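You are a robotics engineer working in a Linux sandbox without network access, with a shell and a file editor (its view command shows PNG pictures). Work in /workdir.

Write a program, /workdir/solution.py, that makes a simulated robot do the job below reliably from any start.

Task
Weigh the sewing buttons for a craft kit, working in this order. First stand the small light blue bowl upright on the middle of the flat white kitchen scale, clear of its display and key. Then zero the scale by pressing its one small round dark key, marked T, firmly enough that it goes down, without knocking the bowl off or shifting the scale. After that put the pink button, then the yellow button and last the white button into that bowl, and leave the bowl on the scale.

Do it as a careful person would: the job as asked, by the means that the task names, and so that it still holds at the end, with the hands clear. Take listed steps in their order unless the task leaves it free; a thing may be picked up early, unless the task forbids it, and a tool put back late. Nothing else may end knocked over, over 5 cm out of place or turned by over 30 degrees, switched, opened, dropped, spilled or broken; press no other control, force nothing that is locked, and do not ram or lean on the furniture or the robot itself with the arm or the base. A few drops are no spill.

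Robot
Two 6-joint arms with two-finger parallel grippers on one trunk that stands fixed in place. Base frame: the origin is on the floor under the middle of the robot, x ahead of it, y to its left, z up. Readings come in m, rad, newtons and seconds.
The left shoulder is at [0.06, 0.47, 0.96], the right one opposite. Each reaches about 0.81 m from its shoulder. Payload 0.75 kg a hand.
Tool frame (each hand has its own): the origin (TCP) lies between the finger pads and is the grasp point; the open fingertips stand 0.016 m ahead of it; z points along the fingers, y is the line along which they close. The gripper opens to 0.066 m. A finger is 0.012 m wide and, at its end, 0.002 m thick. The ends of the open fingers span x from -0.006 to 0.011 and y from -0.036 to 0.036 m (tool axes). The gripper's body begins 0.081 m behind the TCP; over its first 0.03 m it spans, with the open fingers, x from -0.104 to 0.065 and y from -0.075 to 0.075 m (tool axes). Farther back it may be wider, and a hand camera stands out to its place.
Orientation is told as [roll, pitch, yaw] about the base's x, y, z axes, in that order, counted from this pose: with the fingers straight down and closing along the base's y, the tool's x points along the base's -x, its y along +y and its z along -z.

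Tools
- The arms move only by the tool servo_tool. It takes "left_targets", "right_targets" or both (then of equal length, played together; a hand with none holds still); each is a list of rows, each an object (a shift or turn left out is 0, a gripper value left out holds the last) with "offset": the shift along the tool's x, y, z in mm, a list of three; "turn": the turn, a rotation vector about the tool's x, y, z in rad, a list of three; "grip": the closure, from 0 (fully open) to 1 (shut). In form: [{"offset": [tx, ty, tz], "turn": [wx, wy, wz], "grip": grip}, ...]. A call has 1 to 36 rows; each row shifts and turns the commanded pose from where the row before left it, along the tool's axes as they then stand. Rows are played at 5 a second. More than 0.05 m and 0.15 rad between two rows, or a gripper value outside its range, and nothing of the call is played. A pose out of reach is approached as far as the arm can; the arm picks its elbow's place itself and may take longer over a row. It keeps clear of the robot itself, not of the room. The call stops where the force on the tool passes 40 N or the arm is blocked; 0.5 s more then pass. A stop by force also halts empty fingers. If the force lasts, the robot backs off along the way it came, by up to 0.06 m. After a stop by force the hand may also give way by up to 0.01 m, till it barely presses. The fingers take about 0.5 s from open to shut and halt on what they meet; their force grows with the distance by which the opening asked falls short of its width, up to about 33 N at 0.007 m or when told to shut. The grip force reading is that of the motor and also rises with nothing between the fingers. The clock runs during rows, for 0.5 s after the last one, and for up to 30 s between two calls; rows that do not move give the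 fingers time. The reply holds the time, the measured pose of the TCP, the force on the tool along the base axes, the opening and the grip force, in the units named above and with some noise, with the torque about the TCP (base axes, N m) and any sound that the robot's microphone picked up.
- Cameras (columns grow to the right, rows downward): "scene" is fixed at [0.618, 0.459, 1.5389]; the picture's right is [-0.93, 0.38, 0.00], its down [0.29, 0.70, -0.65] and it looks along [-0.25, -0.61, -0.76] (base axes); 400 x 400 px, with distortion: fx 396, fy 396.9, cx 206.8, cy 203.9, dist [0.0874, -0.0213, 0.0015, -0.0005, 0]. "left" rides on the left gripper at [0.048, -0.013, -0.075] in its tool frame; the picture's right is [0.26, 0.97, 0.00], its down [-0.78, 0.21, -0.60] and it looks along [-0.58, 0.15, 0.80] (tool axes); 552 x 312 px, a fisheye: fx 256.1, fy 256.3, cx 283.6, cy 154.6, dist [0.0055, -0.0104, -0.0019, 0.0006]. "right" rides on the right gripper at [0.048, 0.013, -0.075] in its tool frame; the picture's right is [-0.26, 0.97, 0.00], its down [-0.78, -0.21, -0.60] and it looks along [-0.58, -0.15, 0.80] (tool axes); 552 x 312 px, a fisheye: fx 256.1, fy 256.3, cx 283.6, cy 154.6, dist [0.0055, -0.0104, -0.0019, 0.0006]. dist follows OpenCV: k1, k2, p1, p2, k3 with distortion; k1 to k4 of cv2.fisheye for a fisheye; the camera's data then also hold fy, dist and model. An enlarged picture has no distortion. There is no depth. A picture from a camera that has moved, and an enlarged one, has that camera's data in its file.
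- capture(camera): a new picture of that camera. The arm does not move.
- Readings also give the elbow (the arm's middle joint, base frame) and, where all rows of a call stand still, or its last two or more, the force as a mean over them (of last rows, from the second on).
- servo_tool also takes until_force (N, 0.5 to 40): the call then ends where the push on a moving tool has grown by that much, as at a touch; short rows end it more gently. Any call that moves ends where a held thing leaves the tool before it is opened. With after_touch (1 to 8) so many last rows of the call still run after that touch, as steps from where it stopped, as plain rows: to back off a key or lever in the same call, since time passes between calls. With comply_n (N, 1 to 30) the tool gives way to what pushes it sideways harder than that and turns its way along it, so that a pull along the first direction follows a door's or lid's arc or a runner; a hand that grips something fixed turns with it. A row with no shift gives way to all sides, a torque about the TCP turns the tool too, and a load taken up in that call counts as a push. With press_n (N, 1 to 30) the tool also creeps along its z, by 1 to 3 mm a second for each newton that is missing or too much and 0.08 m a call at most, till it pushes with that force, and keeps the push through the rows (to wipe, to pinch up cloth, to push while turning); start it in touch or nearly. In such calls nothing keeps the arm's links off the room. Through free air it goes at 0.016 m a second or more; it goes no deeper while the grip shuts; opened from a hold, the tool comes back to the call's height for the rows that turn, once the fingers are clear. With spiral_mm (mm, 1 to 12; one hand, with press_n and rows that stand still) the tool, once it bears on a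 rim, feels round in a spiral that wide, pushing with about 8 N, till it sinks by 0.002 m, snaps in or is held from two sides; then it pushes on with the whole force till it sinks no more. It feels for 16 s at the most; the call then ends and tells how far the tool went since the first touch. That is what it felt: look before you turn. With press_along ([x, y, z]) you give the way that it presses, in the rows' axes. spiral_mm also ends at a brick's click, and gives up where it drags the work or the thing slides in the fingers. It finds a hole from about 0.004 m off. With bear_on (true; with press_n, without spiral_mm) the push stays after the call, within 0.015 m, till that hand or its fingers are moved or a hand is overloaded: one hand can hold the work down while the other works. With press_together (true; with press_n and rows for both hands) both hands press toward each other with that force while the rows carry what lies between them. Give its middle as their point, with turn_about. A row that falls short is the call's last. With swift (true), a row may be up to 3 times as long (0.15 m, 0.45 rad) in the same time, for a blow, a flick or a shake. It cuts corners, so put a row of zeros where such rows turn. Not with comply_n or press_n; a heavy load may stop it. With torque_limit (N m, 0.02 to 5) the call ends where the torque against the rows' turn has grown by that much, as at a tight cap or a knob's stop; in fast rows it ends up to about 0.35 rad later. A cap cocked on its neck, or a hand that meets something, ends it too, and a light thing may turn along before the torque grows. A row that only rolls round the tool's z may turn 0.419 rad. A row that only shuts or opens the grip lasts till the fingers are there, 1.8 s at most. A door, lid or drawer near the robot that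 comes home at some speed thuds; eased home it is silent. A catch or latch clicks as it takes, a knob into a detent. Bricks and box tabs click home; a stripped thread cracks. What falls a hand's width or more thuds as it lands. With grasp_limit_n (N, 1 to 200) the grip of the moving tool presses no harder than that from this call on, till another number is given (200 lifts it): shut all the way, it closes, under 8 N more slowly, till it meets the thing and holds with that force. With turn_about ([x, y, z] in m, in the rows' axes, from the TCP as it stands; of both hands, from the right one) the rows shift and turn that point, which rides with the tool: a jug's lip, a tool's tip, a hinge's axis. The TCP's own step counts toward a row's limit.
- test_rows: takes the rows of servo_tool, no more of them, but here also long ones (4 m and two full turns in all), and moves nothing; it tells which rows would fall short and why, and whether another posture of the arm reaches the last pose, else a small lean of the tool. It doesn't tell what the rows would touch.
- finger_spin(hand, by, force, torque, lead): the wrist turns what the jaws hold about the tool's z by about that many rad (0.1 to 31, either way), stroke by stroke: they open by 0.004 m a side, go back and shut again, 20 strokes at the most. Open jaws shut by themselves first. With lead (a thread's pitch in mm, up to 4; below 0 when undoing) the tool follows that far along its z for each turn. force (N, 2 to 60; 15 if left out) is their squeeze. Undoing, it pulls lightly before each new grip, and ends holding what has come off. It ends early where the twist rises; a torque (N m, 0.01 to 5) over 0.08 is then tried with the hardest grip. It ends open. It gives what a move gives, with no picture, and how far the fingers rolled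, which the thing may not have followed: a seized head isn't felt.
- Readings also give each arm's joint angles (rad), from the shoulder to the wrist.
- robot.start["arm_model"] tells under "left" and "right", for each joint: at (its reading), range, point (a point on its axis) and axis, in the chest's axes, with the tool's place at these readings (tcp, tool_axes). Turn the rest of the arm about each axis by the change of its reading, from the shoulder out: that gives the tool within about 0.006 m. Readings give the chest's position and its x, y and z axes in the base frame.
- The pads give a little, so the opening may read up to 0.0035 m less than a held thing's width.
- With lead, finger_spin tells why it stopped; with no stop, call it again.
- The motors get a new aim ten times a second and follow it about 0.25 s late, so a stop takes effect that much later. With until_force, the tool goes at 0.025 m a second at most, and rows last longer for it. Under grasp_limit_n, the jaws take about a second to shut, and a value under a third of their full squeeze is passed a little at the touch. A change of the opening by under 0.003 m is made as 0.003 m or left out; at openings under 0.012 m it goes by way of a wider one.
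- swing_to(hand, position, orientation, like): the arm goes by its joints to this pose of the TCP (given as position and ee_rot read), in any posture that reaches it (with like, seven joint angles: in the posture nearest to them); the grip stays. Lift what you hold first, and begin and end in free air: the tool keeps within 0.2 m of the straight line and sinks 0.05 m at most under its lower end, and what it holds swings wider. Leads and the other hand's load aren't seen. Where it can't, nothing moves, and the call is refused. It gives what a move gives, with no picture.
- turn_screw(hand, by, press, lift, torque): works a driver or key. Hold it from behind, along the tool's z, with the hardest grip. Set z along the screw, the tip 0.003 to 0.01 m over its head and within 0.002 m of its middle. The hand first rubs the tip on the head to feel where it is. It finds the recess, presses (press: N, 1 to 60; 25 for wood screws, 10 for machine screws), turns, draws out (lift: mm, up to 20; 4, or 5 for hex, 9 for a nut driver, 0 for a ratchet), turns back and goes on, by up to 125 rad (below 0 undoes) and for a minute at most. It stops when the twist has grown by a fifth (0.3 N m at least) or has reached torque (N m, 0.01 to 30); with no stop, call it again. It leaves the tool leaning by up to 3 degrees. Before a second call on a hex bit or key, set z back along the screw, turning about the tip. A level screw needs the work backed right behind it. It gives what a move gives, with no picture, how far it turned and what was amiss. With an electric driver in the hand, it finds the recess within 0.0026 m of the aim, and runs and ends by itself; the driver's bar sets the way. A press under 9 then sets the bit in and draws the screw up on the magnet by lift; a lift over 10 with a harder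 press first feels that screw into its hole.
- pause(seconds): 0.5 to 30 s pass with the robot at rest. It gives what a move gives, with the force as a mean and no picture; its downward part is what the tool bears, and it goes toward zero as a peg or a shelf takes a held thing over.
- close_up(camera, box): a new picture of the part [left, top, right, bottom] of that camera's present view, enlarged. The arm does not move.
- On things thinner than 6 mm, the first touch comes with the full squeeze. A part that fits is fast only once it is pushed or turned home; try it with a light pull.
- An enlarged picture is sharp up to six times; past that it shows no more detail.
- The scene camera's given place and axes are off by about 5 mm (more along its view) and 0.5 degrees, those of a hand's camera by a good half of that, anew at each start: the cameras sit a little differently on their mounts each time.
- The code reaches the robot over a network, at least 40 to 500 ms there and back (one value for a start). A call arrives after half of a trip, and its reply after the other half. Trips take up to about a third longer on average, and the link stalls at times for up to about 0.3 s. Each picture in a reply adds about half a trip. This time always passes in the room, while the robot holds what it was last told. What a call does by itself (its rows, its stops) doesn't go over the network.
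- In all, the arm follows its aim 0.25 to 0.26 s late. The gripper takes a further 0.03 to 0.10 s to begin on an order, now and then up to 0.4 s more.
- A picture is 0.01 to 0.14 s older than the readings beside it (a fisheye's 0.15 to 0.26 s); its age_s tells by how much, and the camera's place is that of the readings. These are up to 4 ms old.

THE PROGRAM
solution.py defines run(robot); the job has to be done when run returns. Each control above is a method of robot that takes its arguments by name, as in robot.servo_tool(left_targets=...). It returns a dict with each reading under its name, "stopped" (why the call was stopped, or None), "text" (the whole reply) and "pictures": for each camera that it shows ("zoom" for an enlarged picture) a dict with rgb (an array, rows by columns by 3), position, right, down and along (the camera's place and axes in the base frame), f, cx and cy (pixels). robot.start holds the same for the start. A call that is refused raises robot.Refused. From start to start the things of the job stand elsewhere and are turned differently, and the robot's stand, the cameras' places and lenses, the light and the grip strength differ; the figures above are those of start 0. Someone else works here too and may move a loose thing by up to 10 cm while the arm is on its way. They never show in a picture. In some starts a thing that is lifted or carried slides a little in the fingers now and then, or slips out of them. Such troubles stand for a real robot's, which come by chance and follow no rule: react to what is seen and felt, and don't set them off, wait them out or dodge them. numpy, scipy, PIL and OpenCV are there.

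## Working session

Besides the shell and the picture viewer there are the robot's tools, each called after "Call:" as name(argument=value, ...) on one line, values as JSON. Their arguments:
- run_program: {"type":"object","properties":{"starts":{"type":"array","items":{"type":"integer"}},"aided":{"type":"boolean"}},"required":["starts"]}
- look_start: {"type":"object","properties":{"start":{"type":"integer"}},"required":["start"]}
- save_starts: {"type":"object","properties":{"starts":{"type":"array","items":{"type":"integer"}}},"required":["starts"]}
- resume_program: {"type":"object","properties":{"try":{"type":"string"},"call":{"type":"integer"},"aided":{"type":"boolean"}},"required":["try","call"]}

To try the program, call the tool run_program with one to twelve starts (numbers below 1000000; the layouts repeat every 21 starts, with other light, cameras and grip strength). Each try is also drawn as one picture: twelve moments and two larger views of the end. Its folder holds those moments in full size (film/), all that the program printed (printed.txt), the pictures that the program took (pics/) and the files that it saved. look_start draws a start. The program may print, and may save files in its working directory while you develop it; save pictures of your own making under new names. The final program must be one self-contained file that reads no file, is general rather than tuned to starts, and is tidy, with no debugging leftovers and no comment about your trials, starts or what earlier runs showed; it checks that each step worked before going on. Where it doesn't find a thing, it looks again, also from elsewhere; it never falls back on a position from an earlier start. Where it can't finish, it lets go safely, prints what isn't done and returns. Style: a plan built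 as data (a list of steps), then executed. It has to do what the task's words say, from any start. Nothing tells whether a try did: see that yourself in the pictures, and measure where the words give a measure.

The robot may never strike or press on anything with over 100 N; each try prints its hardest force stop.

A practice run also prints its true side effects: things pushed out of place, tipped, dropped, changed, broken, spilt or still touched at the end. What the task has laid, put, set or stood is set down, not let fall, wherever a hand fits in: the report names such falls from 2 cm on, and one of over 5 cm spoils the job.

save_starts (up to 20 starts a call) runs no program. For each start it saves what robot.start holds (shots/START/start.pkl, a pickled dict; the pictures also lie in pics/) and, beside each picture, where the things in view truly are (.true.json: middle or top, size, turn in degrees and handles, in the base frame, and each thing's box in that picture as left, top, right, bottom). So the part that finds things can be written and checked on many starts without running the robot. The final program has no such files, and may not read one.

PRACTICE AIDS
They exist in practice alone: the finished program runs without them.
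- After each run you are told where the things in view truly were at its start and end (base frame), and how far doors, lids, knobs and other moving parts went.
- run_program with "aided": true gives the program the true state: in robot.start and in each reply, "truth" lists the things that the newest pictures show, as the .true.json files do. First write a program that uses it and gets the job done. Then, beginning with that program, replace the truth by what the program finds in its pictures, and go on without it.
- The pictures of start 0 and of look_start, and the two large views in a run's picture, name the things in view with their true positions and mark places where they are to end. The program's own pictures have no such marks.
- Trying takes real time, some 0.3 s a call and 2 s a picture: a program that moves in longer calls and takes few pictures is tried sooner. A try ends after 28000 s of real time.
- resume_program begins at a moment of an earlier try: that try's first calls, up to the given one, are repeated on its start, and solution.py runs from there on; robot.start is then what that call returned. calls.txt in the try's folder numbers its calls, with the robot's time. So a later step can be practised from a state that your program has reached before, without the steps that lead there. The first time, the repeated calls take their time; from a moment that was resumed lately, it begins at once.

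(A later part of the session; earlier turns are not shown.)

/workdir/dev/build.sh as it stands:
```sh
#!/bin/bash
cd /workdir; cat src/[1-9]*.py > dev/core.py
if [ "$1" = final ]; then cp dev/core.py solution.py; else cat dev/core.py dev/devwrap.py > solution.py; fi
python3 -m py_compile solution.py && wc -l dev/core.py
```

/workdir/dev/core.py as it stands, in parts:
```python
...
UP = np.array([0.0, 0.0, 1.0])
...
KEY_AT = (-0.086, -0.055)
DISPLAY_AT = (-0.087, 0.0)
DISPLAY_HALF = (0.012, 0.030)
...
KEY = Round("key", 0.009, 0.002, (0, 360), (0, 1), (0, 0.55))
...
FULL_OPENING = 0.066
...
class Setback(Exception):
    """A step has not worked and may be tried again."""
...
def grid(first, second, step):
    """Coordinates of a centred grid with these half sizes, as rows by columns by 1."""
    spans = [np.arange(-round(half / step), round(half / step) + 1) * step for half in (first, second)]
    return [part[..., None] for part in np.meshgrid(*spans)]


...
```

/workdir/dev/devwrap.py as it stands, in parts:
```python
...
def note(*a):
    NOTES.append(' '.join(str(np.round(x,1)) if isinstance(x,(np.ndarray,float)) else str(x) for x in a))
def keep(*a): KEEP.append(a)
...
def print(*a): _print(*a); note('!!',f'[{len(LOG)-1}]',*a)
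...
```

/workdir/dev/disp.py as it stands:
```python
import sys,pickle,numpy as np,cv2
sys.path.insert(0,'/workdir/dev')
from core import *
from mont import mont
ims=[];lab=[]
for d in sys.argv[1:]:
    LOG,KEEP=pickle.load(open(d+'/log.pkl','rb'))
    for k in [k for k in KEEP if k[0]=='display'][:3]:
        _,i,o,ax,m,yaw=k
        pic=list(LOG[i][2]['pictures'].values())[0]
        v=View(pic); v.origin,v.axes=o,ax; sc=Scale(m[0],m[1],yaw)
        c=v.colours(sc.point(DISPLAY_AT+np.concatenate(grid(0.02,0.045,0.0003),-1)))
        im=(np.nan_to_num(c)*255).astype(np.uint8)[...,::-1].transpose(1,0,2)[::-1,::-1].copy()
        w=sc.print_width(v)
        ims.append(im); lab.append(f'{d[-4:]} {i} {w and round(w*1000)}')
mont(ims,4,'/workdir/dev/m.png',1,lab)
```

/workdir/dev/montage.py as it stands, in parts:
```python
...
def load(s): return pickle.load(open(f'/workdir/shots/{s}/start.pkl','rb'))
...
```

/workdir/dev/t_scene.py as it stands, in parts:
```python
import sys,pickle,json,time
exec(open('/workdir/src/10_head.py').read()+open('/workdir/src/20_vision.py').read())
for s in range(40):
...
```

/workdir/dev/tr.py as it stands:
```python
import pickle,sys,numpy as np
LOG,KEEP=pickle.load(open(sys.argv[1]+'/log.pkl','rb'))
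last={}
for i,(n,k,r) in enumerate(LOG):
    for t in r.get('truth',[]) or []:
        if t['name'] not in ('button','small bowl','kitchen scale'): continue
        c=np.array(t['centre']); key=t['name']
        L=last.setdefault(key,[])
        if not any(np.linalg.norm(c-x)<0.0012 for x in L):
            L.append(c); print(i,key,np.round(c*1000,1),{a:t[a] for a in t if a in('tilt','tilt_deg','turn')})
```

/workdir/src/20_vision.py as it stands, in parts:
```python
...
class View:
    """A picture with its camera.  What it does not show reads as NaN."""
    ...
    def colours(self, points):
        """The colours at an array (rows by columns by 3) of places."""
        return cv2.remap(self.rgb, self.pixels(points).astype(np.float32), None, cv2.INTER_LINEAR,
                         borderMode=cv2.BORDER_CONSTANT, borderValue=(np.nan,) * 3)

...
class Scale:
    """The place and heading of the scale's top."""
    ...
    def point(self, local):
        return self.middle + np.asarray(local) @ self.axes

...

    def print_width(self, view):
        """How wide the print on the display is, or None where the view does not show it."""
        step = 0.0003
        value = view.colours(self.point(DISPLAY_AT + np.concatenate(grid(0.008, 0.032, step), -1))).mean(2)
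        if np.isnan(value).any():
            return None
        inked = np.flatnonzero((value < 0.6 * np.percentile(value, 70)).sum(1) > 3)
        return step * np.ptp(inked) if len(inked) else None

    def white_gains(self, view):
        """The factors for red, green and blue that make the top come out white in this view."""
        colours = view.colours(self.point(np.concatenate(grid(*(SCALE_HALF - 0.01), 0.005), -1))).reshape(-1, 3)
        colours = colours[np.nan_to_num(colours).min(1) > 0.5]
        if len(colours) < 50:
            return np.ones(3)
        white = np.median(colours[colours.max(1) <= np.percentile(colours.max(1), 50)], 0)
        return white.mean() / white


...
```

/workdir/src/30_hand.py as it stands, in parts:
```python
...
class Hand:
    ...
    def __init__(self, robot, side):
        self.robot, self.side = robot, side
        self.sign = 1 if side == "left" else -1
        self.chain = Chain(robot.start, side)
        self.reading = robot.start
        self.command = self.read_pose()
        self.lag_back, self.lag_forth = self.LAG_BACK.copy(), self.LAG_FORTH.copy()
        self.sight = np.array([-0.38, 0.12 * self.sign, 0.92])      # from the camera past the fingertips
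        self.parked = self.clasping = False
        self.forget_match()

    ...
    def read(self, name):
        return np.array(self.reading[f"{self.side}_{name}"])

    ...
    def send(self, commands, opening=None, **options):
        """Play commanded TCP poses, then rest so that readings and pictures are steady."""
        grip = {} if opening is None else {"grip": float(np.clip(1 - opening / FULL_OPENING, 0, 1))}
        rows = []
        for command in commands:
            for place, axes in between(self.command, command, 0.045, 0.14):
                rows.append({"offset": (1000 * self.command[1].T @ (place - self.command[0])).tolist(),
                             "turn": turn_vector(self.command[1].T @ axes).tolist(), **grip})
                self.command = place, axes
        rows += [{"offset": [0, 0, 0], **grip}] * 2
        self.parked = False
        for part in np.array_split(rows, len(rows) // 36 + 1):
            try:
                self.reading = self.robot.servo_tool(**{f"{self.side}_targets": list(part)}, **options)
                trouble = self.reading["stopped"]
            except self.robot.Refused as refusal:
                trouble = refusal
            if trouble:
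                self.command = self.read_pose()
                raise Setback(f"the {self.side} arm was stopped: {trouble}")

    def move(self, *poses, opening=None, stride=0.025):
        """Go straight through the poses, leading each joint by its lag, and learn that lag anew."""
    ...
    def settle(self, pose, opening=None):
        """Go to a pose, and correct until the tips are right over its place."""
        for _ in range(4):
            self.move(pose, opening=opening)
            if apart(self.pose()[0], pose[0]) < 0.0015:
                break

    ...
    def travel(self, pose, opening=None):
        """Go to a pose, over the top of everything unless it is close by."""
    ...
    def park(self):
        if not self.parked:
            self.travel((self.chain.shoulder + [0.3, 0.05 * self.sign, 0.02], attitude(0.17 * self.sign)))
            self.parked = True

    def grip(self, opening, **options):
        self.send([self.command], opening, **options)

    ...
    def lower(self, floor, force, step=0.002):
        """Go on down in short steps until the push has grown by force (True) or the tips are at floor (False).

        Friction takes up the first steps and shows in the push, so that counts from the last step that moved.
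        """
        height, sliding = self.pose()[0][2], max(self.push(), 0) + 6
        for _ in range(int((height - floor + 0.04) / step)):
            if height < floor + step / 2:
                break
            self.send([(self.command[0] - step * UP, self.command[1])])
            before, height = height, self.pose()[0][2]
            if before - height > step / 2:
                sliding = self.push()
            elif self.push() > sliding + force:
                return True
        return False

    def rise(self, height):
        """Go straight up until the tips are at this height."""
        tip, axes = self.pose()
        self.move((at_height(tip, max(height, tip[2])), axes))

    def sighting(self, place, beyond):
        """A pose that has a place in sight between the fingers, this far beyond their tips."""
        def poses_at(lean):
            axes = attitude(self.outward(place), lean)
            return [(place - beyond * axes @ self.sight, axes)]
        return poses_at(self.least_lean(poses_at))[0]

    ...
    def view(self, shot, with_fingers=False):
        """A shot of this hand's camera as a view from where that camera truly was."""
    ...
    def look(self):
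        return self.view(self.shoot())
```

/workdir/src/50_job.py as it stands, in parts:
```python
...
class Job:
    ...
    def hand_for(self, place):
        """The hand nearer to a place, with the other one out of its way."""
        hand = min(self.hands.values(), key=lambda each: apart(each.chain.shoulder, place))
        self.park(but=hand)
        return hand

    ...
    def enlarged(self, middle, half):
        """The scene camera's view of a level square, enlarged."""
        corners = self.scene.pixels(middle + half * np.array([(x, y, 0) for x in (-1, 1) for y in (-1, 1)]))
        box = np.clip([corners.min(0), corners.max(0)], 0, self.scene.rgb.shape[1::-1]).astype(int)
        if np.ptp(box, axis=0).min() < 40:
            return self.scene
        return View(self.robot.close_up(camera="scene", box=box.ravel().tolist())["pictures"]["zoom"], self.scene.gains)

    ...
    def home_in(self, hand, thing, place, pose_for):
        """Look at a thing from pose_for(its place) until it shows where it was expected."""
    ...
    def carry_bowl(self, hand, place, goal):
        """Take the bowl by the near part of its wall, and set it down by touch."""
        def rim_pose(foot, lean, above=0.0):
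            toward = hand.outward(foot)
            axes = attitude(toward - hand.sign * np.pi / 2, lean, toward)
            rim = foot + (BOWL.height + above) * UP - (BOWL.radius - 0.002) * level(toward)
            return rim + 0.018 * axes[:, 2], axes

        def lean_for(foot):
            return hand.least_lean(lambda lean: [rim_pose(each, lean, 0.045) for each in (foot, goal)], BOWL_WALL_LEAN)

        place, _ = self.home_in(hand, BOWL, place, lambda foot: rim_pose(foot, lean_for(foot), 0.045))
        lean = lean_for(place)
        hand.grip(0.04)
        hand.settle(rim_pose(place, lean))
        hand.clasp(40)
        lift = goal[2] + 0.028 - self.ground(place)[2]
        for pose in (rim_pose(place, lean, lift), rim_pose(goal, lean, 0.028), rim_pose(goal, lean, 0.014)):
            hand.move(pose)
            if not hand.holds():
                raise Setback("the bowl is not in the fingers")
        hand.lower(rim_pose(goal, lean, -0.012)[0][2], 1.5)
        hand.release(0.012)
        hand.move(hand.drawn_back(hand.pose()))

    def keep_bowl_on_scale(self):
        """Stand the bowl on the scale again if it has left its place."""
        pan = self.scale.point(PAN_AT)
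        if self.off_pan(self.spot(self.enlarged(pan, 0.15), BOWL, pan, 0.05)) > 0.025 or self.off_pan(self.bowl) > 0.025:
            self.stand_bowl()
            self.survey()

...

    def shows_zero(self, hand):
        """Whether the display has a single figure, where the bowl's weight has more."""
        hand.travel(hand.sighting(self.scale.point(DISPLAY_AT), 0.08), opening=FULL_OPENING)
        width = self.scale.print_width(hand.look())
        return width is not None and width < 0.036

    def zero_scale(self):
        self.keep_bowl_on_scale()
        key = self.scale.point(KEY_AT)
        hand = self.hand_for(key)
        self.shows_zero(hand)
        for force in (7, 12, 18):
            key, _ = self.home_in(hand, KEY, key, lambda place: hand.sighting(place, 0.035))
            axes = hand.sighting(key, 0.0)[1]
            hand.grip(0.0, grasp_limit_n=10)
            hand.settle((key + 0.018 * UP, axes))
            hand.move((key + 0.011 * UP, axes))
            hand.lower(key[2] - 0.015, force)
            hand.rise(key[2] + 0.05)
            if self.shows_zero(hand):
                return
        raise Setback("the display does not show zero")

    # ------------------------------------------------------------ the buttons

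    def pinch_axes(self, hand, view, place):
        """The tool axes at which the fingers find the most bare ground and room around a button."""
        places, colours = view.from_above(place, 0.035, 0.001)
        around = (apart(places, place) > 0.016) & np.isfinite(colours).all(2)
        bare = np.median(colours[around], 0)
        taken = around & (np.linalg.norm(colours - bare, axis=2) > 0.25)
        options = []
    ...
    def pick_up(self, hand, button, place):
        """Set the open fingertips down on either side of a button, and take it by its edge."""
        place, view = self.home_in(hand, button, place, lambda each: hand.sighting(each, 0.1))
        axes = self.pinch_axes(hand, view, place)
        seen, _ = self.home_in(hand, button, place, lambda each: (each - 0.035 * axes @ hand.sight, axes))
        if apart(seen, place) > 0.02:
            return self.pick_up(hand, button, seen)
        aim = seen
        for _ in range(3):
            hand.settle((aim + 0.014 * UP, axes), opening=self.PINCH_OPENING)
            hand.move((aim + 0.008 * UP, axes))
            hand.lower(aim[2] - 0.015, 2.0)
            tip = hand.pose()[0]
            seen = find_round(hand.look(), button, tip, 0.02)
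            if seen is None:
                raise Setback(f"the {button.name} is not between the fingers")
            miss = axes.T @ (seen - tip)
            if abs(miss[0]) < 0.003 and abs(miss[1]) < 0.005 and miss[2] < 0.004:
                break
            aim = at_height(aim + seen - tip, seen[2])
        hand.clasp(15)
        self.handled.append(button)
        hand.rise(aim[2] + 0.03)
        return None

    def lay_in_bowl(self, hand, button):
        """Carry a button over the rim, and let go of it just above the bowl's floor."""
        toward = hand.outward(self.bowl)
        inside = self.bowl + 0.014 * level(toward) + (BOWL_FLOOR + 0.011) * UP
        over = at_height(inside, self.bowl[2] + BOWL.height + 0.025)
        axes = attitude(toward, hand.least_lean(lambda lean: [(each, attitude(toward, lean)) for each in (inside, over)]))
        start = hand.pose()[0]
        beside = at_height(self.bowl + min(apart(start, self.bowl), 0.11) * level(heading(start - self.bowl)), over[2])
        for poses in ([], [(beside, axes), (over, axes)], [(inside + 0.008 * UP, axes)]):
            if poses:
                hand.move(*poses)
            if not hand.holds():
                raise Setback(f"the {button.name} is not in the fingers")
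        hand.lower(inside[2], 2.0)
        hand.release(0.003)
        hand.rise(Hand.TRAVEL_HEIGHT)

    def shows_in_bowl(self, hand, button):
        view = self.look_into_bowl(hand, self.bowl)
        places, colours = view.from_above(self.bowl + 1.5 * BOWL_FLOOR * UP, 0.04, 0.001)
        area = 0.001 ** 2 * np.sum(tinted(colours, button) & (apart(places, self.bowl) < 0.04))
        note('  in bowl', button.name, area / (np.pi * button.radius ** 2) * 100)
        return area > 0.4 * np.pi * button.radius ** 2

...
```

View /workdir/dev/m.png

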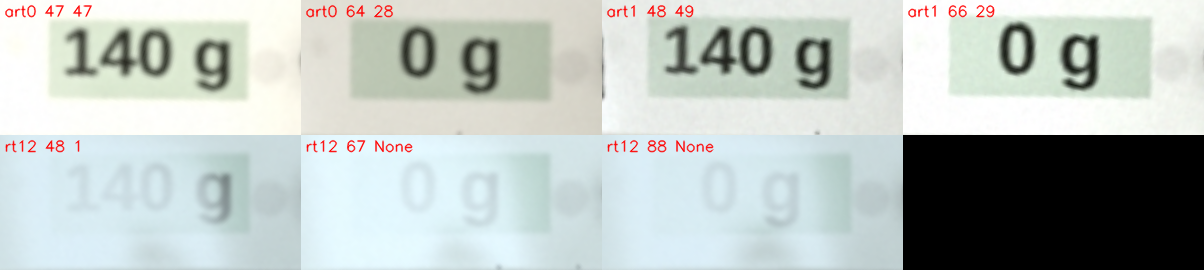

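```bash
cd /workdir; python3 - <<'E'
import pickle,numpy as np
LOG,KEEP=pickle.load(open('runs/009_start12/log.pkl','rb'))
last=None
for i,(n,k,r) in enumerate(LOG):
    for t in r.get('truth',[]) or []:
        if 'tare' in t['name']:
            c=np.round(np.array(t['centre'][:2])*1000)
            if last is None or np.any(c!=last): print(i,c,end='; '); last=c
print()
print([k for k in LOG[60][2] if k not in('pictures','truth','text')]); print(LOG[60][2]['text'][:900])
E
grep -E "lower" runs/009_start12/notes.txt | awk '{print $1,$NF}' | tr '\n' ' '
```

```text
0 [344. -55.]; 106 [344. -54.]; 181 [345. -54.]; 226 [345. -53.]; 321 [345. -52.]; 416 [345. -51.]; 437 [346. -51.]; 
['stopped', 'time_s', 'left_position', 'left_ee_rot', 'left_force', 'left_mean force', 'left_torque', 'left_width', 'left_gripper_force', 'left_joint angles', 'left_elbow', 'right_position', 'right_ee_rot', 'right_force', 'right_mean force', 'right_torque', 'right_width', 'right_gripper_force', 'right_joint angles', 'right_elbow', "right joints allow a turn about the tool's z of", 'chest position', 'chest axes', 'heard']
time_s: 121.4
left_position: [0.3732, 0.5287, 1.0041]
left_ee_rot: [-0.108, 0.08, 0.134]
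left_force: [0.9, 1.5, -0.1]
left_mean force: [0.31, 0.41, 0.2]
left_torque: [0.0, 0.03, 0.05]
left_width: 0.034
left_gripper_force: 0.0
left_joint angles: [-0.248, -0.056, 0.0, 1.833, 0.099, 1.459, -0.126]
left_elbow: [0.1011, 0.4799, 1.2629]
right_position: [0.3497, -0.0542, 0.7915]
right_ee_rot: [-0.022, 0.005, 0.913]
right_force: [-2.9, -6.3, 6.2]
right_mean force: [-3.59, -6.36, 6.45]
right_torque: [-0.25, 0.3, -0.04]
right_width: 0.0007
right_gripper_force: 0.1
right_joint angles: [0.972, 0.747, 0.0, 1.342, -0.026, 1.061, 0.07]
right_elbow: [0.2001, -0.266, 1.1401]
right joints allow a turn about the tool's z of: [2.967, -3.142]
chest position: [0.0001, 0.0, 0.96]
chest axes: [[1.0, 0.0, 0.0], [0.0, 1.0, 0.0], [0.0, 0.0, 1.0]]
heard: click
[39] 7.3@814.5 [63] 14.1@791.0 [84] 19.1@791.1 [107] 25.7@790.9 [133] 16.8@791.1 [155] 19.0@791.1 [180] 24.8@790.9 [206] 14.4@791.0 [226] 20.6@790.9 [250] 25.4@790.8 [277] 14.3@790.9 [298] 18.2@790.8 [321] 25.1@790.9 [345] 13.7@791.1 [367] 19.4@790.9 [391] 25.9@791.0 [416] 16.5@791.0 [438] 21.1@791.1 [464] 28.1@790.9 
```

```bash
cd /workdir; python3 - <<'E'
import pickle
LOG,KEEP=pickle.load(open('runs/009_start0/log.pkl','rb'))
print([(i,r['heard']) for i,(n,k,r) in enumerate(LOG) if r.get('heard')], 'heard' in LOG[5][2])
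p='src/20_vision.py'; s=open(p).read()
a=s.index('    def print_width('); b=s.index('    def white_gains(')
s=s[:a]+'''    def print_width(self, view):
        """How wide the centred print on the display is, or None where part of it is hidden or lost in glare."""
        step = 0.0003
        along, across = grid(DISPLAY_HALF[0] - 0.004, DISPLAY_HALF[1] + 0.002, step)
        value = view.colours(self.point(DISPLAY_AT + np.concatenate([along, across], -1))).mean(2)
        if np.isnan(value).any():
            return None
        ground = cv2.morphologyEx(value, cv2.MORPH_CLOSE, np.ones((round(0.008 / step), 1)))
        inked = across.ravel()[::value.shape[1]][(value < 0.75 * ground).sum(1) > 3]
        if not len(inked) or np.ptp(inked) < 0.02 or abs(inked[0] + inked[-1]) / 2 > 0.006:
            return None
        return np.ptp(inked)

'''+s[b:]
open(p,'w').write(s)
p='src/30_hand.py'; s=open(p).read()
s=s.replace('''                trouble = self.reading["stopped"]
''','''                self.clicked |= "click" in str(self.reading.get("heard"))
                trouble = self.reading["stopped"]
''').replace("self.parked = self.clasping = False","self.parked = self.clasping = self.clicked = False")
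s=s.replace("if before - height > step / 2:","if before - height > 0.75 * step:")
open(p,'w').write(s)
p='src/50_job.py'; s=open(p).read()
a=s.index('    def shows_zero('); b=s.index('    # ------------------------------------------------------------ the buttons')
s=s[:a]+'''    def shows_zero(self, hand):
        """Whether the display has a single figure, where the bowl's weight has more.  None if it cannot be read."""
        display = self.scale.point(DISPLAY_AT)
        hand.travel(hand.sighting(display, 0.08), opening=FULL_OPENING)
        width = self.scale.print_width(hand.look())
        if width is None:
            self.park()
            width = self.scale.print_width(self.enlarged(display, 0.08))
        return None if width is None else width < 0.036

    def zero_scale(self):
        self.keep_bowl_on_scale()
        key = self.scale.point(KEY_AT)
        hand = self.hand_for(key)
        for force in (7, 12):
            key, _ = self.home_in(hand, KEY, key, lambda place: hand.sighting(place, 0.035))
            axes = hand.sighting(key, 0.0)[1]
            hand.grip(0.0, grasp_limit_n=10)
            hand.settle((key + 0.018 * UP, axes))
            hand.move((key + 0.011 * UP, axes))
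            hand.clicked = False
            hand.lower(key[2] - 0.015, force)
            hand.rise(key[2] + 0.05)
            zero = self.shows_zero(hand)
            if hand.clicked if zero is None else zero:
                return
        raise Setback("the display does not show zero")

'''+s[b:]
s=s.replace("hand.lower(rim_pose(goal, lean, -0.012)[0][2], 1.5)","hand.lower(rim_pose(goal, lean, -0.012)[0][2], 2.0)")
s=s.replace("hand.lower(inside[2], 2.0)","hand.lower(inside[2], 4.0)").replace("hand.lower(aim[2] - 0.015, 2.0)","hand.lower(aim[2] - 0.015, 2.5)")
s=s.replace("        note('  in bowl', button.name,","        keep('inbowl', len(LOG)-1, view.origin, view.axes, view.gains, self.bowl, button.name)\n        note('  in bowl', button.name,")
open(p,'w').write(s)
E
dev/build.sh; sed -i 's/\[:3\]:/[:2]:/' dev/disp.py; python3 - <<'E'
import sys,pickle,numpy as np
sys.path.insert(0,'/workdir/dev')
from core import *
for d in ['009_start0','009_start1','009_start12']:
    LOG,KEEP=pickle.load(open('/workdir/runs/'+d+'/log.pkl','rb'))
    for k in [k for k in KEEP if k[0]=='display'][:3]:
        _,i,o,ax,m,yaw=k
        v=View(list(LOG[i][2]['pictures'].values())[0]); v.origin,v.axes=o,ax; sc=Scale(m[0],m[1],yaw)
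        print(d,i,sc.print_width(v))
    for i,(n,k,r) in enumerate(LOG[:120]):
        if n=='close_up': print('  zoom',i,sc.print_width(View(r['pictures']['zoom'])))
E
```

```text
[(57, 'click')] False
952 dev/core.py
009_start0 47 0.045899999999999996
009_start0 64 0.029399999999999996
  zoom 45 0.0486
  zoom 68 0.029099999999999997
  zoom 97 0.028499999999999998
009_start1 48 0.04619999999999999
009_start1 66 0.029699999999999997
  zoom 46 0.049199999999999994
  zoom 70 0.029399999999999996
  zoom 100 0.029099999999999994
009_start12 48 None
009_start12 67 None
009_start12 88 None
  zoom 46 0.049199999999999994
  zoom 115 0.029399999999999996
```

Call:
run_program(starts=[2,3,4,5,6,12], aided=true)

```text
start 2: the program ran to its end; ended at 381 s after 221 calls; force stops 0; side effects: none; picture: runs/010_start2/film.png
truly, at the start (base frame, m): small bowl middle [0.711, -0.205, 0.783], turned -115.0 degrees; kitchen scale pan top [0.529, 0.034, 0.778], turned -45.0 degrees; kitchen scale tare button middle [0.494, -0.078, 0.779], slid to -0.0 (shut 0.0, open 0.002); button middle [0.434, 0.27, 0.762], turned 70.0 degrees; button middle [0.34, 0.145, 0.762], turned 155.0 degrees; button middle [0.309, 0.11, 0.762], turned -140.0 degrees; light green florist tape middle [0.53, 0.318, 0.766], turned -45.0 degrees; kitchen scale middle [0.516, 0.021, 0.769], turned -45.0 degrees; florist wire middle [0.612, 0.322, 0.761]; florist wire middle [0.626, 0.307, 0.761]; crepe leaf middle [0.654, 0.23, 0.762], its own corners [[0.63, 0.192, 0.763], [0.686, 0.24, 0.764], [0.667, 0.261, 0.763], [0.614, 0.21, 0.763]], 100% lying open; florist wire middle [0.641, 0.292, 0.761]; crepe leaf middle [0.689, 0.194, 0.762], its own corners [[0.669, 0.154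, 0.763], [0.721, 0.207, 0.764], [0.7, 0.227, 0.763], [0.651, 0.171, 0.763]], 100% lying open; gift note middle [0.622, 0.41, 0.761], its own corners [[0.61, 0.359, 0.76], [0.674, 0.422, 0.76], [0.635, 0.461, 0.76], [0.571, 0.398, 0.76]], 100% lying open; crepe petal middle [0.718, 0.12, 0.761], its own corners [[0.709, 0.093, 0.762], [0.742, 0.117, 0.762], [0.72, 0.144, 0.762], [0.69, 0.117, 0.761]], 100% lying open
truly, at the end (base frame, m): small bowl middle [0.531, 0.036, 0.801], turned -95.0 degrees; kitchen scale pan top [0.529, 0.034, 0.778], turned -45.0 degrees; kitchen scale tare button middle [0.494, -0.078, 0.779], slid to -0.0 (shut 0.0, open 0.002); button middle [0.536, 0.027, 0.787], turned 57.0 degrees; button middle [0.543, 0.032, 0.791], turned 169.0 degrees; button middle [0.541, 0.029, 0.795], turned -135.0 degrees; light green florist tape middle [0.53, 0.318, 0.766], turned -45.0 degrees; gift note middle [0.622, 0.41, 0.761], its own corners [[0.61, 0.359, 0.76], [0.674, 0.422, 0.76], [0.635, 0.461, 0.76], [0.571, 0.398, 0.76]], 100% lying open; florist wire middle [0.612, 0.322, 0.761]; florist wire middle [0.626, 0.307, 0.761]; florist wire middle [0.641, 0.292, 0.761]
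truly, parts that move: kitchen scale tare button slides from 0 (shut) to 2 (open) mm: -0 at the start, -0 to 2 on the way, -0 at the end
done

start 3: the program ran to its end; ended at 315 s after 190 calls; force stops 0; side effects: button was dropped, not set down; button was let fall 6 cm into its place; picture: runs/010_start3/film.png
truly, at the start (base frame, m): small bowl middle [0.642, -0.195, 0.783], turned -142.0 degrees; kitchen scale pan top [0.529, 0.034, 0.778], turned -45.0 degrees; kitchen scale tare button middle [0.494, -0.078, 0.779], slid to -0.0 (shut 0.0, open 0.002); button middle [0.441, 0.281, 0.762], turned -152.0 degrees; button middle [0.404, 0.1, 0.762], turned 119.0 degrees; button middle [0.353, 0.042, 0.762], turned -94.0 degrees; kitchen scale middle [0.516, 0.021, 0.769], turned -45.0 degrees; light green florist tape middle [0.53, 0.318, 0.766], turned -45.0 degrees; crepe leaf middle [0.654, 0.23, 0.762], its own corners [[0.63, 0.192, 0.763], [0.686, 0.24, 0.764], [0.667, 0.261, 0.763], [0.614, 0.21, 0.763]], 100% lying open; florist wire middle [0.612, 0.322, 0.761]; florist wire middle [0.626, 0.307, 0.761]; florist wire middle [0.641, 0.292, 0.761]; crepe leaf middle [0.689, 0.194, 0.762], its own corners [[0.669, 0.154, 0.763], [0.721, 0.207, 0.764], [0.7, 0.227, 0.763], [0.651, 0.171, 0.763]], 100% lying open; crepe petal middle [0.718, 0.12, 0.761], its own corners [[0.709, 0.093, 0.762], [0.742, 0.117, 0.762], [0.72, 0.144, 0.762], [0.69, 0.117, 0.761]], 100% lying open
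truly, at the end (base frame, m): small bowl middle [0.529, 0.035, 0.801], turned -121.0 degrees; kitchen scale pan top [0.529, 0.034, 0.778], turned -45.0 degrees; kitchen scale tare button middle [0.494, -0.078, 0.779], slid to -0.0 (shut 0.0, open 0.002); button middle [0.54, 0.035, 0.787], turned -169.0 degrees; button middle [0.542, 0.025, 0.791], turned 120.0 degrees; button middle [0.539, 0.027, 0.795], turned -94.0 degrees; light green florist tape middle [0.53, 0.318, 0.766], turned -45.0 degrees; gift note middle [0.622, 0.41, 0.761], its own corners [[0.61, 0.359, 0.76], [0.674, 0.422, 0.76], [0.635, 0.461, 0.76], [0.571, 0.398, 0.76]], 100% lying open; florist wire middle [0.612, 0.322, 0.761]; florist wire middle [0.626, 0.307, 0.761]; florist wire middle [0.641, 0.292, 0.761]
truly, parts that move: kitchen scale tare button slides from 0 (shut) to 2 (open) mm: -0 at the start, -0 to 2 on the way, -0 at the end
put the pink button into the bowl: the left arm was stopped: stopped in row 14 (left hand): the held thing left the tool; the commanded pose is now the measured one
done

start 4: the program ran to its end; ended at 320 s after 185 calls; force stops 0; side effects: none; picture: runs/010_start4/film.png
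truly, at the start (base frame, m): small bowl middle [0.641, -0.23, 0.783], turned -28.0 degrees; kitchen scale pan top [0.529, -0.037, 0.778], turned -45.0 degrees; kitchen scale tare button middle [0.494, -0.149, 0.779], slid to -0.0 (shut 0.0, open 0.002); button middle [0.452, 0.19, 0.762], turned -174.0 degrees; button middle [0.351, 0.107, 0.762], turned -36.0 degrees; button middle [0.332, 0.052, 0.762], turned 46.0 degrees; light green florist tape middle [0.53, 0.247, 0.766], turned -45.0 degrees; kitchen scale middle [0.516, -0.049, 0.769], turned -45.0 degrees; florist wire middle [0.612, 0.251, 0.761]; florist wire middle [0.626, 0.236, 0.761]; crepe leaf middle [0.654, 0.159, 0.762], its own corners [[0.63, 0.121, 0.763], [0.686, 0.169, 0.764], [0.667, 0.19, 0.763], [0.614, 0.14, 0.763]], 100% lying open; florist wire middle [0.641, 0.221, 0.761]; gift note middle [0.622, 0.339, 0.761], its own corners [[0.61, 0.288, 0.76], [0.674, 0.352, 0.76], [0.635, 0.391, 0.76], [0.571, 0.327, 0.76]], 100% lying open; crepe leaf middle [0.689, 0.124, 0.762], its own corners [[0.669, 0.084, 0.763], [0.721, 0.137, 0.764], [0.7, 0.156, 0.763], [0.651, 0.101, 0.763]], 100% lying open
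truly, at the end (base frame, m): small bowl middle [0.523, -0.035, 0.801], turned 2.0 degrees; kitchen scale pan top [0.529, -0.037, 0.778], turned -45.0 degrees; kitchen scale tare button middle [0.494, -0.149, 0.779], slid to -0.0 (shut 0.0, open 0.002); button middle [0.531, -0.048, 0.787], turned 168.0 degrees; button middle [0.53, -0.042, 0.791], turned -37.0 degrees; button middle [0.534, -0.049, 0.795], turned 54.0 degrees; gift note middle [0.622, 0.339, 0.761], its own corners [[0.61, 0.288, 0.76], [0.674, 0.352, 0.76], [0.635, 0.391, 0.76], [0.571, 0.327, 0.76]], 100% lying open; light green florist tape middle [0.53, 0.247, 0.766], turned -45.0 degrees; florist wire middle [0.612, 0.251, 0.761]
truly, parts that move: kitchen scale tare button slides from 0 (shut) to 2 (open) mm: -0 at the start, -0 to 2 on the way, -0 at the end
done

start 5: the program ran to its end; ended at 273 s after 158 calls; force stops 1, the hardest at 40 N; side effects: none; picture: runs/010_start5/film.png
truly, at the start (base frame, m): small bowl middle [0.673, -0.228, 0.783], turned -96.0 degrees; kitchen scale pan top [0.529, 0.034, 0.778], turned -45.0 degrees; kitchen scale tare button middle [0.494, -0.078, 0.779], slid to -0.0 (shut 0.0, open 0.002); button middle [0.456, 0.23, 0.762], turned -123.0 degrees; button middle [0.374, 0.134, 0.762], turned -92.0 degrees; button middle [0.315, 0.089, 0.762], turned -40.0 degrees; kitchen scale middle [0.516, 0.021, 0.769], turned -45.0 degrees; light green florist tape middle [0.53, 0.318, 0.766], turned -45.0 degrees; crepe leaf middle [0.654, 0.23, 0.762], its own corners [[0.63, 0.192, 0.763], [0.686, 0.24, 0.764], [0.667, 0.261, 0.763], [0.614, 0.211, 0.763]], 100% lying open; florist wire middle [0.611, 0.322,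 0.761]; florist wire middle [0.626, 0.307, 0.761]; florist wire middle [0.641, 0.292, 0.761]; crepe leaf middle [0.689, 0.195, 0.762], its own corners [[0.669, 0.155, 0.763], [0.721, 0.208, 0.764], [0.7, 0.227, 0.763], [0.651, 0.172, 0.763]], 100% lying open; crepe petal middle [0.718, 0.12, 0.761], its own corners [[0.709, 0.093, 0.762], [0.742, 0.117, 0.762], [0.72, 0.144, 0.762], [0.69, 0.117, 0.761]], 100% lying open
truly, at the end (base frame, m): small bowl middle [0.526, 0.03, 0.801], turned -70.0 degrees; kitchen scale pan top [0.529, 0.034, 0.778], turned -45.0 degrees; kitchen scale tare button middle [0.494, -0.078, 0.779], slid to -0.0 (shut 0.0, open 0.002); button middle [0.533, 0.023, 0.787], turned -141.0 degrees; button middle [0.534, 0.03, 0.791], turned -116.0 degrees; button middle [0.537, 0.016, 0.794], turned 31.0 degrees; light green florist tape middle [0.53, 0.318, 0.766], turned -45.0 degrees; gift note middle [0.622, 0.41, 0.761], its own corners [[0.61, 0.359, 0.76], [0.673, 0.423, 0.76], [0.634, 0.462, 0.76], [0.571, 0.398, 0.76]], 100% lying open; florist wire middle [0.611, 0.322, 0.761]; florist wire middle [0.626, 0.307, 0.761]; florist wire middle [0.641, 0.292, 0.761]
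truly, parts that move: kitchen scale tare button slides from 0 (shut) to 2 (open) mm: -0 at the start, -0 to 2 on the way, -0 at the end
put the yellow button into the bowl: the left arm was stopped: stopped in row 2 (left hand): the force on the tool passed its limit at 40 N (the readings are from after the stop); the commanded pose is now the measured one
done

start 6: the program ran to its end; ended at 478 s after 314 calls; force stops 1, the hardest at 40 N; side effects: none; picture: runs/010_start6/film.png
truly, at the start (base frame, m): small bowl middle [0.653, -0.186, 0.783], turned -178.0 degrees; kitchen scale pan top [0.529, 0.034, 0.778], turned -45.0 degrees; kitchen scale tare button middle [0.494, -0.078, 0.779], slid to -0.0 (shut 0.0, open 0.002); button middle [0.483, 0.272, 0.762], turned -49.0 degrees; button middle [0.488, 0.167, 0.762], turned 58.0 degrees; button middle [0.286, 0.104, 0.762], turned -28.0 degrees; kitchen scale middle [0.516, 0.021, 0.769], turned -45.0 degrees; light green florist tape middle [0.53, 0.318, 0.766], turned -45.0 degrees; crepe leaf middle [0.654, 0.23, 0.762], its own corners [[0.63, 0.192, 0.763], [0.686, 0.24, 0.764], [0.667, 0.261, 0.763], [0.614, 0.21, 0.763]], 100% lying open; florist wire middle [0.612, 0.322, 0.761]; florist wire middle [0.626, 0.307, 0.761]
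truly, at the end (base frame, m): small bowl middle [0.528, 0.034, 0.801], turned -155.0 degrees; kitchen scale pan top [0.529, 0.034, 0.778], turned -44.0 degrees; kitchen scale tare button middle [0.495, -0.079, 0.779], slid to -0.0 (shut 0.0, open 0.002); button middle [0.539, 0.033, 0.787], turned -64.0 degrees; button middle [0.533, 0.025, 0.791], turned 73.0 degrees; button middle [0.541, 0.021, 0.795], turned -34.0 degrees; light green florist tape middle [0.53, 0.318, 0.766], turned -45.0 degrees; gift note middle [0.622, 0.41, 0.761], its own corners [[0.61, 0.359, 0.76], [0.674, 0.422, 0.76], [0.635, 0.461, 0.76], [0.571, 0.398, 0.76]], 100% lying open; florist wire middle [0.612, 0.322, 0.761]; florist wire middle [0.626, 0.307, 0.761]; florist wire middle [0.641, 0.292, 0.761]
truly, parts that move: kitchen scale tare button slides from 0 (shut) to 2 (open) mm: -0 at the start, -0 to 2 on the way, -0 at the end
put the white button into the bowl: the left arm was stopped: stopped in row 4 (left hand): the force on the tool passed its limit at 40 N (the readings are from after the stop); the commanded pose is now the measured one
put the white button into the bowl: the white button is not in the fingers
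put the white button into the bowl: the white button is not in the fingers
put the white button into the bowl: the white button does not stay in place
put the white button into the bowl: the white button is not in the fingers
put the white button into the bowl: the white button is not where it was
not done: put the white button into the bowl; leave the bowl on the scale

start 12: the program ran to its end; ended at 328 s after 191 calls; force stops 0; side effects: none; picture: runs/010_start12/film.png
truly, at the start (base frame, m): small bowl middle [0.484, -0.177, 0.783], turned -58.0 degrees; kitchen scale pan top [0.448, 0.0, 0.778], turned -90.0 degrees; kitchen scale tare button middle [0.344, -0.055, 0.779], slid to -0.0 (shut 0.0, open 0.002); button middle [0.52, 0.194, 0.762], turned -67.0 degrees; button middle [0.413, 0.185, 0.762], turned 78.0 degrees; button middle [0.369, 0.214, 0.762], turned 97.0 degrees; kitchen scale middle [0.43, 0.0, 0.769], turned -90.0 degrees; crepe petal middle [0.604, -0.138, 0.761], its own corners [[0.591, -0.163, 0.762], [0.627, -0.146, 0.762], [0.61, -0.114, 0.762], [0.576, -0.135, 0.762]], 100% lying open; crepe petal middle [0.628, -0.208, 0.762], its own corners [[0.608, -0.228, 0.762], [0.648, -0.222, 0.761], [0.641, -0.188, 0.761], [0.602, -0.197, 0.762]], 100% lying open; crepe petal middle [0.642, -0.073, 0.761], its own corners [[0.617, -0.086, 0.762], [0.657, -0.092, 0.762], [0.661, -0.057, 0.762], [0.62, -0.055, 0.761]], 100% lying open; crepe petal middle [0.617, -0.268, 0.761], its own corners [[0.591, -0.279, 0.762], [0.631, -0.289, 0.762], [0.637, -0.253, 0.762], [0.596, -0.248, 0.761]], 100% lying open; light green florist tape middle [0.65, 0.2, 0.766], turned -90.0 degrees; crepe leaf middle [0.675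, 0.05, 0.762], its own corners [[0.631, 0.04, 0.763], [0.705, 0.034, 0.764], [0.706, 0.063, 0.763], [0.633, 0.065, 0.763]], 100% lying open; crepe leaf middle [0.675, 0.0, 0.762], its own corners [[0.632, -0.014, 0.763], [0.706, -0.013, 0.764], [0.705, 0.015, 0.763], [0.632, 0.011, 0.763]], 100% lying open
truly, at the end (base frame, m): small bowl middle [0.445, 0.001, 0.801], turned -40.0 degrees; kitchen scale pan top [0.448, 0.0, 0.778], turned -90.0 degrees; kitchen scale tare button middle [0.344, -0.055, 0.779], slid to -0.0 (shut 0.0, open 0.002); button middle [0.452, -0.006, 0.787], turned -89.0 degrees; button middle [0.446, -0.012, 0.791], turned 69.0 degrees; button middle [0.456, -0.011, 0.795], turned 90.0 degrees; crepe petal middle [0.617, -0.268, 0.761], its own corners [[0.591, -0.279, 0.762], [0.631, -0.289, 0.762], [0.637, -0.253, 0.762], [0.596, -0.248, 0.761]], 100% lying open
truly, parts that move: kitchen scale tare button slides from 0 (shut) to 2 (open) mm: -0 at the start, -0 to 2 on the way, -0 at the end
done
```

```bash
cd /workdir; grep -B9 -A3 '!!' runs/010_start3/notes.txt | cut -c1-200 | head -16; python3 dev/tr.py runs/010_start3 | sed -n 12,22p; echo; grep -B9 -A2 '!!' runs/010_start5/notes.txt | cut -c1-200| head -14; echo; grep -B9 -A2 '!!' runs/010_start6/notes.txt | cut -c1-200 | head -13
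```

```text
  [75] mv l [433.3 288.6 794.1] err [-1.7  0.1  1.9] [ 0.   0.1 -0.3] F 5.6 w 66.1
  [76] find pink button near [447.1 286.7 760. ] 130.0 -> [-1.   0.1  3.7]
  [77] mv l [446.1 286.7 777.7] err [-1.4 -2.2 -2.5] [0.1 0.1 0. ] F 4.0 w 38.1
  [78] mv l [446.1 286.7 777.7] err [ 0.7  0.2 -1.6] [ 0.1  0.1 -0.1] F -7.1 w 38.1
  [79] mv l [446.1 286.7 771.7] err [0.5 0.  1.4] [ 0.   0.1 -0.1] F 4.3 w 38.1
  [84] lower True tip [447. 287. 764.] F 4.3 5.3@782.4 5.5@779.9 5.3@777.8 5.7@775.6 10.5@775.6
  [85] find pink button near [447. 287. 764.] 20.0 -> [-1.   0.5  0.5]
  [86] grip 0.0 -> 23.8 gf 12.9 F 11.7
  [87] mv l [447.8 288.3 793.7] err [0.1 0.4 0.6] [-0.  -0.1  0.3] F -8.7 w 23.5
!! [88] put the pink button into the bowl: the left arm was stopped: stopped in row 14 (left hand): the held thing left the tool; the commanded pose is now the measured one
  [89] grip 8.0 -> 8.1 gf 0.1 F 2.1
  [90] mv l [548.3  36.8 868. ] err [3.3 1.5 1. ] [ 0.2 -0.4  0.3] F -7.2 w 8.1
  [91] mv l [360.  519.9 979.9] err [-1.7 -0.2 -2.1] [-1.2 -1.3  0.1] F -1.5 w 8.1
--
  [183] lower False tip [544.8  30.1 798. ] F 5.0 4.1@813.9 4.4@811.7 4.2@809.8
  [184] grip 29.5 -> 29.4 gf 0.1 F 3.1
35 small bowl [527.  35. 807.] {'tilt': 2}
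37 small bowl [527.  34. 803.] {'tilt': 2}
39 small bowl [528.  35. 802.] {'tilt': 1}
40 small bowl [529.  35. 801.] {'tilt': 1}
86 button [442. 283. 762.] {'tilt': 0}
87 button [442. 283. 792.] {'tilt': 0}
88 button [540.  35. 787.] {'tilt': 0}
145 button [408. 104. 762.] {'tilt': 0}
146 button [406. 106. 784.] {'tilt': 1}
147 button [538.  29. 845.] {'tilt': 18}
148 button [541.  25. 807.] {'tilt': 19}

  [78] mv l [448.4 218.8 792.9] err [ 0.7 -0.  -1.4] [-0.1  0.1 -0. ] F -9.2 w 24.0
  [79] mv l [534.2  15.  848. ] err [ 2.8  1.2 -4.1] [ 0.4  0.2 -0. ] F -1.0 w 24.0
  [80] mv l [534.2  15.  805. ] err [ 1.3 -2.3  7.1] [-0.4 -0.4  0. ] F 5.3 w 24.0
  [86] lower False tip [533.5  13.2 797.4] F 5.3 4.3@822.7 5.3@821.4 3.9@817.5 5.1@817.0 5.5@814.7 4.8@810.7
  [87] grip 30.0 -> 29.6 gf 0.0 F 4.2
  [88] mv l [534.   13.2 868. ] err [ 1.1  0.  -9.7] [0.4 0.  0.3] F -8.1 w 29.6
  [89] mv l [482.7  47.8 888.8] err [ 1.8 -1.1  1.2] [-0.6 -0.6  0.1] F 0.8 w 65.6
  [90] find bowl near [524.1  24.7 778. ] 130.0 -> [ 0.1 -3.2 -0.9]
  in bowl pink button 109.4
!! [91] put the yellow button into the bowl: the left arm was stopped: stopped in row 2 (left hand): the force on the tool passed its limit at 40 N (the readings are from after the stop); the commande
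  [92] mv l [481.9  51.8 895.8] err [-2.5  0.5 -5.3] [ 0.5  0.5 -0.2] F 4.0 w 65.6
  [93] mv l [359.8 520.  980.1] err [ 0.7 -0.7  1.9] [-0.8 -1.  -0.6] F -3.9 w 65.6
--
  [151] grip 30.0 -> 30.0 gf 0.1 F 6.5

  [169] lower True tip [278.4 105.  763. ] F -6.2 -5.2@785.0 -3.1@785.0 -2.3@784.6 -0.4@784.5 0.5@784.4 2.0@784.3 3.7@784.0 4.8@782.9 5.2@781.6 5.1@779.6 5.4@777.6 9.9@777.4
  [170] find white button near [278.4 105.  763. ] 20.0 -> [ 2.   2.3 -0.1]
  [171] grip 0.0 -> 23.8 gf 12.7 F 10.5
  [172] mv l [282.7 107.4 792.2] err [-1.2  1.4 -1. ] [-0.3  0.1 -0.2] F -6.8 w 23.8
  [173] mv l [540.   27.2 848. ] err [-1.  -1.6 14.2] [-0.7 -0.4  0.1] F -1.4 w 23.8
  [174] mv l [540.   27.2 805. ] err [ 1.3 -2.4  6.9] [-0.4 -0.1  0.1] F 4.9 w 23.8
  [180] lower True tip [543.1  24.8 801.6] F 4.9 2.3@819.7 2.1@817.2 3.8@816.5 4.5@816.3 5.6@816.1 6.5@816.1
  [181] grip 29.8 -> 29.5 gf 0.1 F 5.0
  [182] mv l [542.4  25.8 868. ] err [ -4.6   3.5 -24.1] [ 1.3  1.5 -0.3] F -5.2 w 29.5
!! [183] put the white button into the bowl: the left arm was stopped: stopped in row 4 (left hand): the force on the tool passed its limit at 40 N (the readings are from after the stop); the commande
  [184] mv l [532.3  34.1 868. ] err [ 6.1 -1.6 21.2] [-1.4 -1.6  0.3] F -4.2 w 29.5
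  [185] mv l [359.7 520.  980.1] err [ 0.2 -1.8 -6.6] [-1.3  0.7  0.3] F -0.3 w 29.5
--
```

```bash
cd /workdir; cat > dev/rows.py <<'E'
import pickle,sys,numpy as np
sys.path.insert(0,'/workdir/dev')
from core import *
np.set_printoptions(suppress=True,precision=3,linewidth=200)
LOG,KEEP=pickle.load(open(sys.argv[1]+'/log.pkl','rb'))
side=sys.argv[2]
for i in map(int,sys.argv[3:]):
    n,k,r=LOG[i]
    if n!='servo_tool': print(i,n); continue
    print(i,'rows',[(np.round(x['offset']).astype(int).tolist(),np.round(np.array(x.get('turn',[0,0,0]))*100).astype(int).tolist()) for x in k[side+'_targets']][:7])
    print('   ',r['stopped'],r['time_s'],'pos',r[side+'_position'],'q',r[side+'_joint angles'],'F',r[side+'_force'])
E
python3 dev/rows.py runs/010_start5 left 88 89 91 92; python3 dev/rows.py runs/010_start6 left 173 174 181 182 183 184;  python3 dev/rows.py runs/010_start3 left 87 88
```

```text
88 rows [([-18, 3, -34], [0, -3, 0]), ([-9, 2, -23], [0, 0, 0]), ([-9, 2, -23], [0, 0, 0]), ([0, 0, 0], [0, 0, 0]), ([0, 0, 0], [0, 0, 0])]
    None 163.0 pos [0.5365, 0.0167, 0.8716] q [0.784, 1.037, 0.0, 0.546, -0.084, 1.208, -0.012] F [-8.8, 9.1, -7.2]
89 rows [([13, -3, -17], [1, 8, 1]), ([16, -4, -15], [1, 8, 1]), ([17, -4, -14], [1, 8, 1]), ([0, 0, 0], [0, 0, 0]), ([0, 0, 0], [0, 0, 0]), ([0, 0, 0], [0, 0, 0])]
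    None 165.0 pos [0.4887, 0.0477, 0.9034] q [0.799, 0.948, 0.0, 0.576, -0.066, 1.499, -0.021] F [27.2, -26.8, 0.4]
91 rows [([22, 12, -6], [0, 1, -5]), ([21, 13, -6], [0, 1, -5]), ([20, 14, -6], [0, 1, -5]), ([20, 15, -5], [0, 1, -5]), ([19, 16, -5], [0, 1, -5]), ([18, 17, -5], [0, 1, -5]), ([17, 17, -5], [0, 1, -5])]
    stopped in row 2 (left hand): the force on the tool passed its limit at 40 N (the readings are from after the stop); the commanded pose is now the measured one 166.6 pos [0.4862, 0.0528, 0.9091] q [0.798, 0.908, 0.0, 0.632, -0.068, 1.485, -0.014] F [-24.1, 25.6, -6.6]
92 rows [([2, -1, -2], [0, 0, 0]), ([0, 0, 0], [0, 0, 0]), ([0, 0, 0], [0, 0, 0])]
    None 167.9 pos [0.4838, 0.0532, 0.9038] q [0.799, 0.911, 0.0, 0.644, -0.068, 1.484, -0.014] F [11.3, -10.9, 3.6]
173 rows [([-15, 14, -8], [-1, -4, -4]), ([-16, 14, -7], [-1, -4, -4]), ([-17, 13, -7], [-1, -4, -4]), ([-17, 13, -6], [-1, -4, -4]), ([-18, 12, -5], [-1, -4, -4]), ([-19, 12, -4], [-1, -4, -4]), ([-19, 11, -3], [-1, -4, -4])]
    None 263.6 pos [0.5402, 0.0202, 0.8767] q [0.73, 1.007, 0.0, 0.59, 0.084, 1.175, -0.086] F [-27.6, 23.6, -2.6]
174 rows [([7, 2, 18], [0, 0, 0]), ([7, 2, 18], [0, 0, 0]), ([7, 2, 18], [0, 0, 0]), ([0, 0, 0], [0, 0, 0]), ([0, 0, 0], [0, 0, 0])]
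    None 265.2 pos [0.5426, 0.0193, 0.8264] q [0.728, 1.07, 0.0, 0.632, 0.086, 1.079, -0.096] F [5.9, -6.7, 5.2]
181 rows [([0, 0, 0], [0, 0, 0]), ([0, 0, 0], [0, 0, 0]), ([0, 0, 0], [0, 0, 0])]
    None 273.6 pos [0.5437, 0.0203, 0.813] q [0.726, 1.087, 0.0, 0.641, 0.087, 1.052, -0.099] F [7.1, -6.4, 4.2]
182 rows [([-8, 0, -20], [0, 0, 0]), ([-9, -1, -21], [0, 0, 0]), ([-9, -1, -21], [0, 0, 0]), ([0, 0, 0], [0, 0, 0]), ([0, 0, 0], [0, 0, 0])]
    None 275.2 pos [0.5395, 0.0234, 0.8585] q [0.726, 1.066, 0.0, 0.525, 0.084, 1.225, -0.091] F [-12.8, 11.4, -5.5]
183 rows [([0, -1, -12], [0, 0, 0]), ([-1, -1, -13], [0, 0, 0]), ([0, 0, 0], [0, 0, 0]), ([0, 0, 0], [0, 0, 0])]
    stopped in row 4 (left hand): the force on the tool passed its limit at 40 N (the readings are from after the stop); the commanded pose is now the measured one 276.8 pos [0.5341, 0.0282, 0.8753] q [0.726, 1.005, 0.0, 0.586, 0.084, 1.232, -0.089] F [9.9, -9.8, 2.8]
184 rows [([-12, 2, -21], [-1, -3, 0]), ([0, 0, 0], [0, 0, 0]), ([0, 0, 0], [0, 0, 0])]
    None 278.0 pos [0.5397, 0.027, 0.9038] q [0.721, 0.993, 0.0, 0.522, 0.084, 1.271, -0.087] F [-23.3, 19.6, -4.5]
87 rows [([-10, 3, -35], [0, -4, 0]), ([0, 1, -15], [0, 0, 0]), ([0, 0, 0], [0, 0, 0]), ([0, 0, 0], [0, 0, 0])]
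    None 141.1 pos [0.4459, 0.2815, 0.8059] q [0.471, 0.503, 0.0, 1.751, -0.045, 0.89, 0.065] F [-1.2, 1.1, -8.9]
88 rows [([-17, -15, -9], [1, -6, 4]), ([-12, -15, 1], [1, -3, 4]), ([-14, -14, 0], [1, -3, 4]), ([-17, -13, -6], [1, -5, 4]), ([-18, -13, -5], [1, -5, 4]), ([-19, -12, -4], [1, -5, 4]), ([-19, -11, -3], [1, -5, 4])]
    stopped in row 14 (left hand): the held thing left the tool; the commanded pose is now the measured one 145.1 pos [0.5419, 0.0322, 0.86] q [0.752, 1.033, 0.0, 0.583, -0.052, 1.206, 0.045] F [-20.8, 20.5, -3.0]
```

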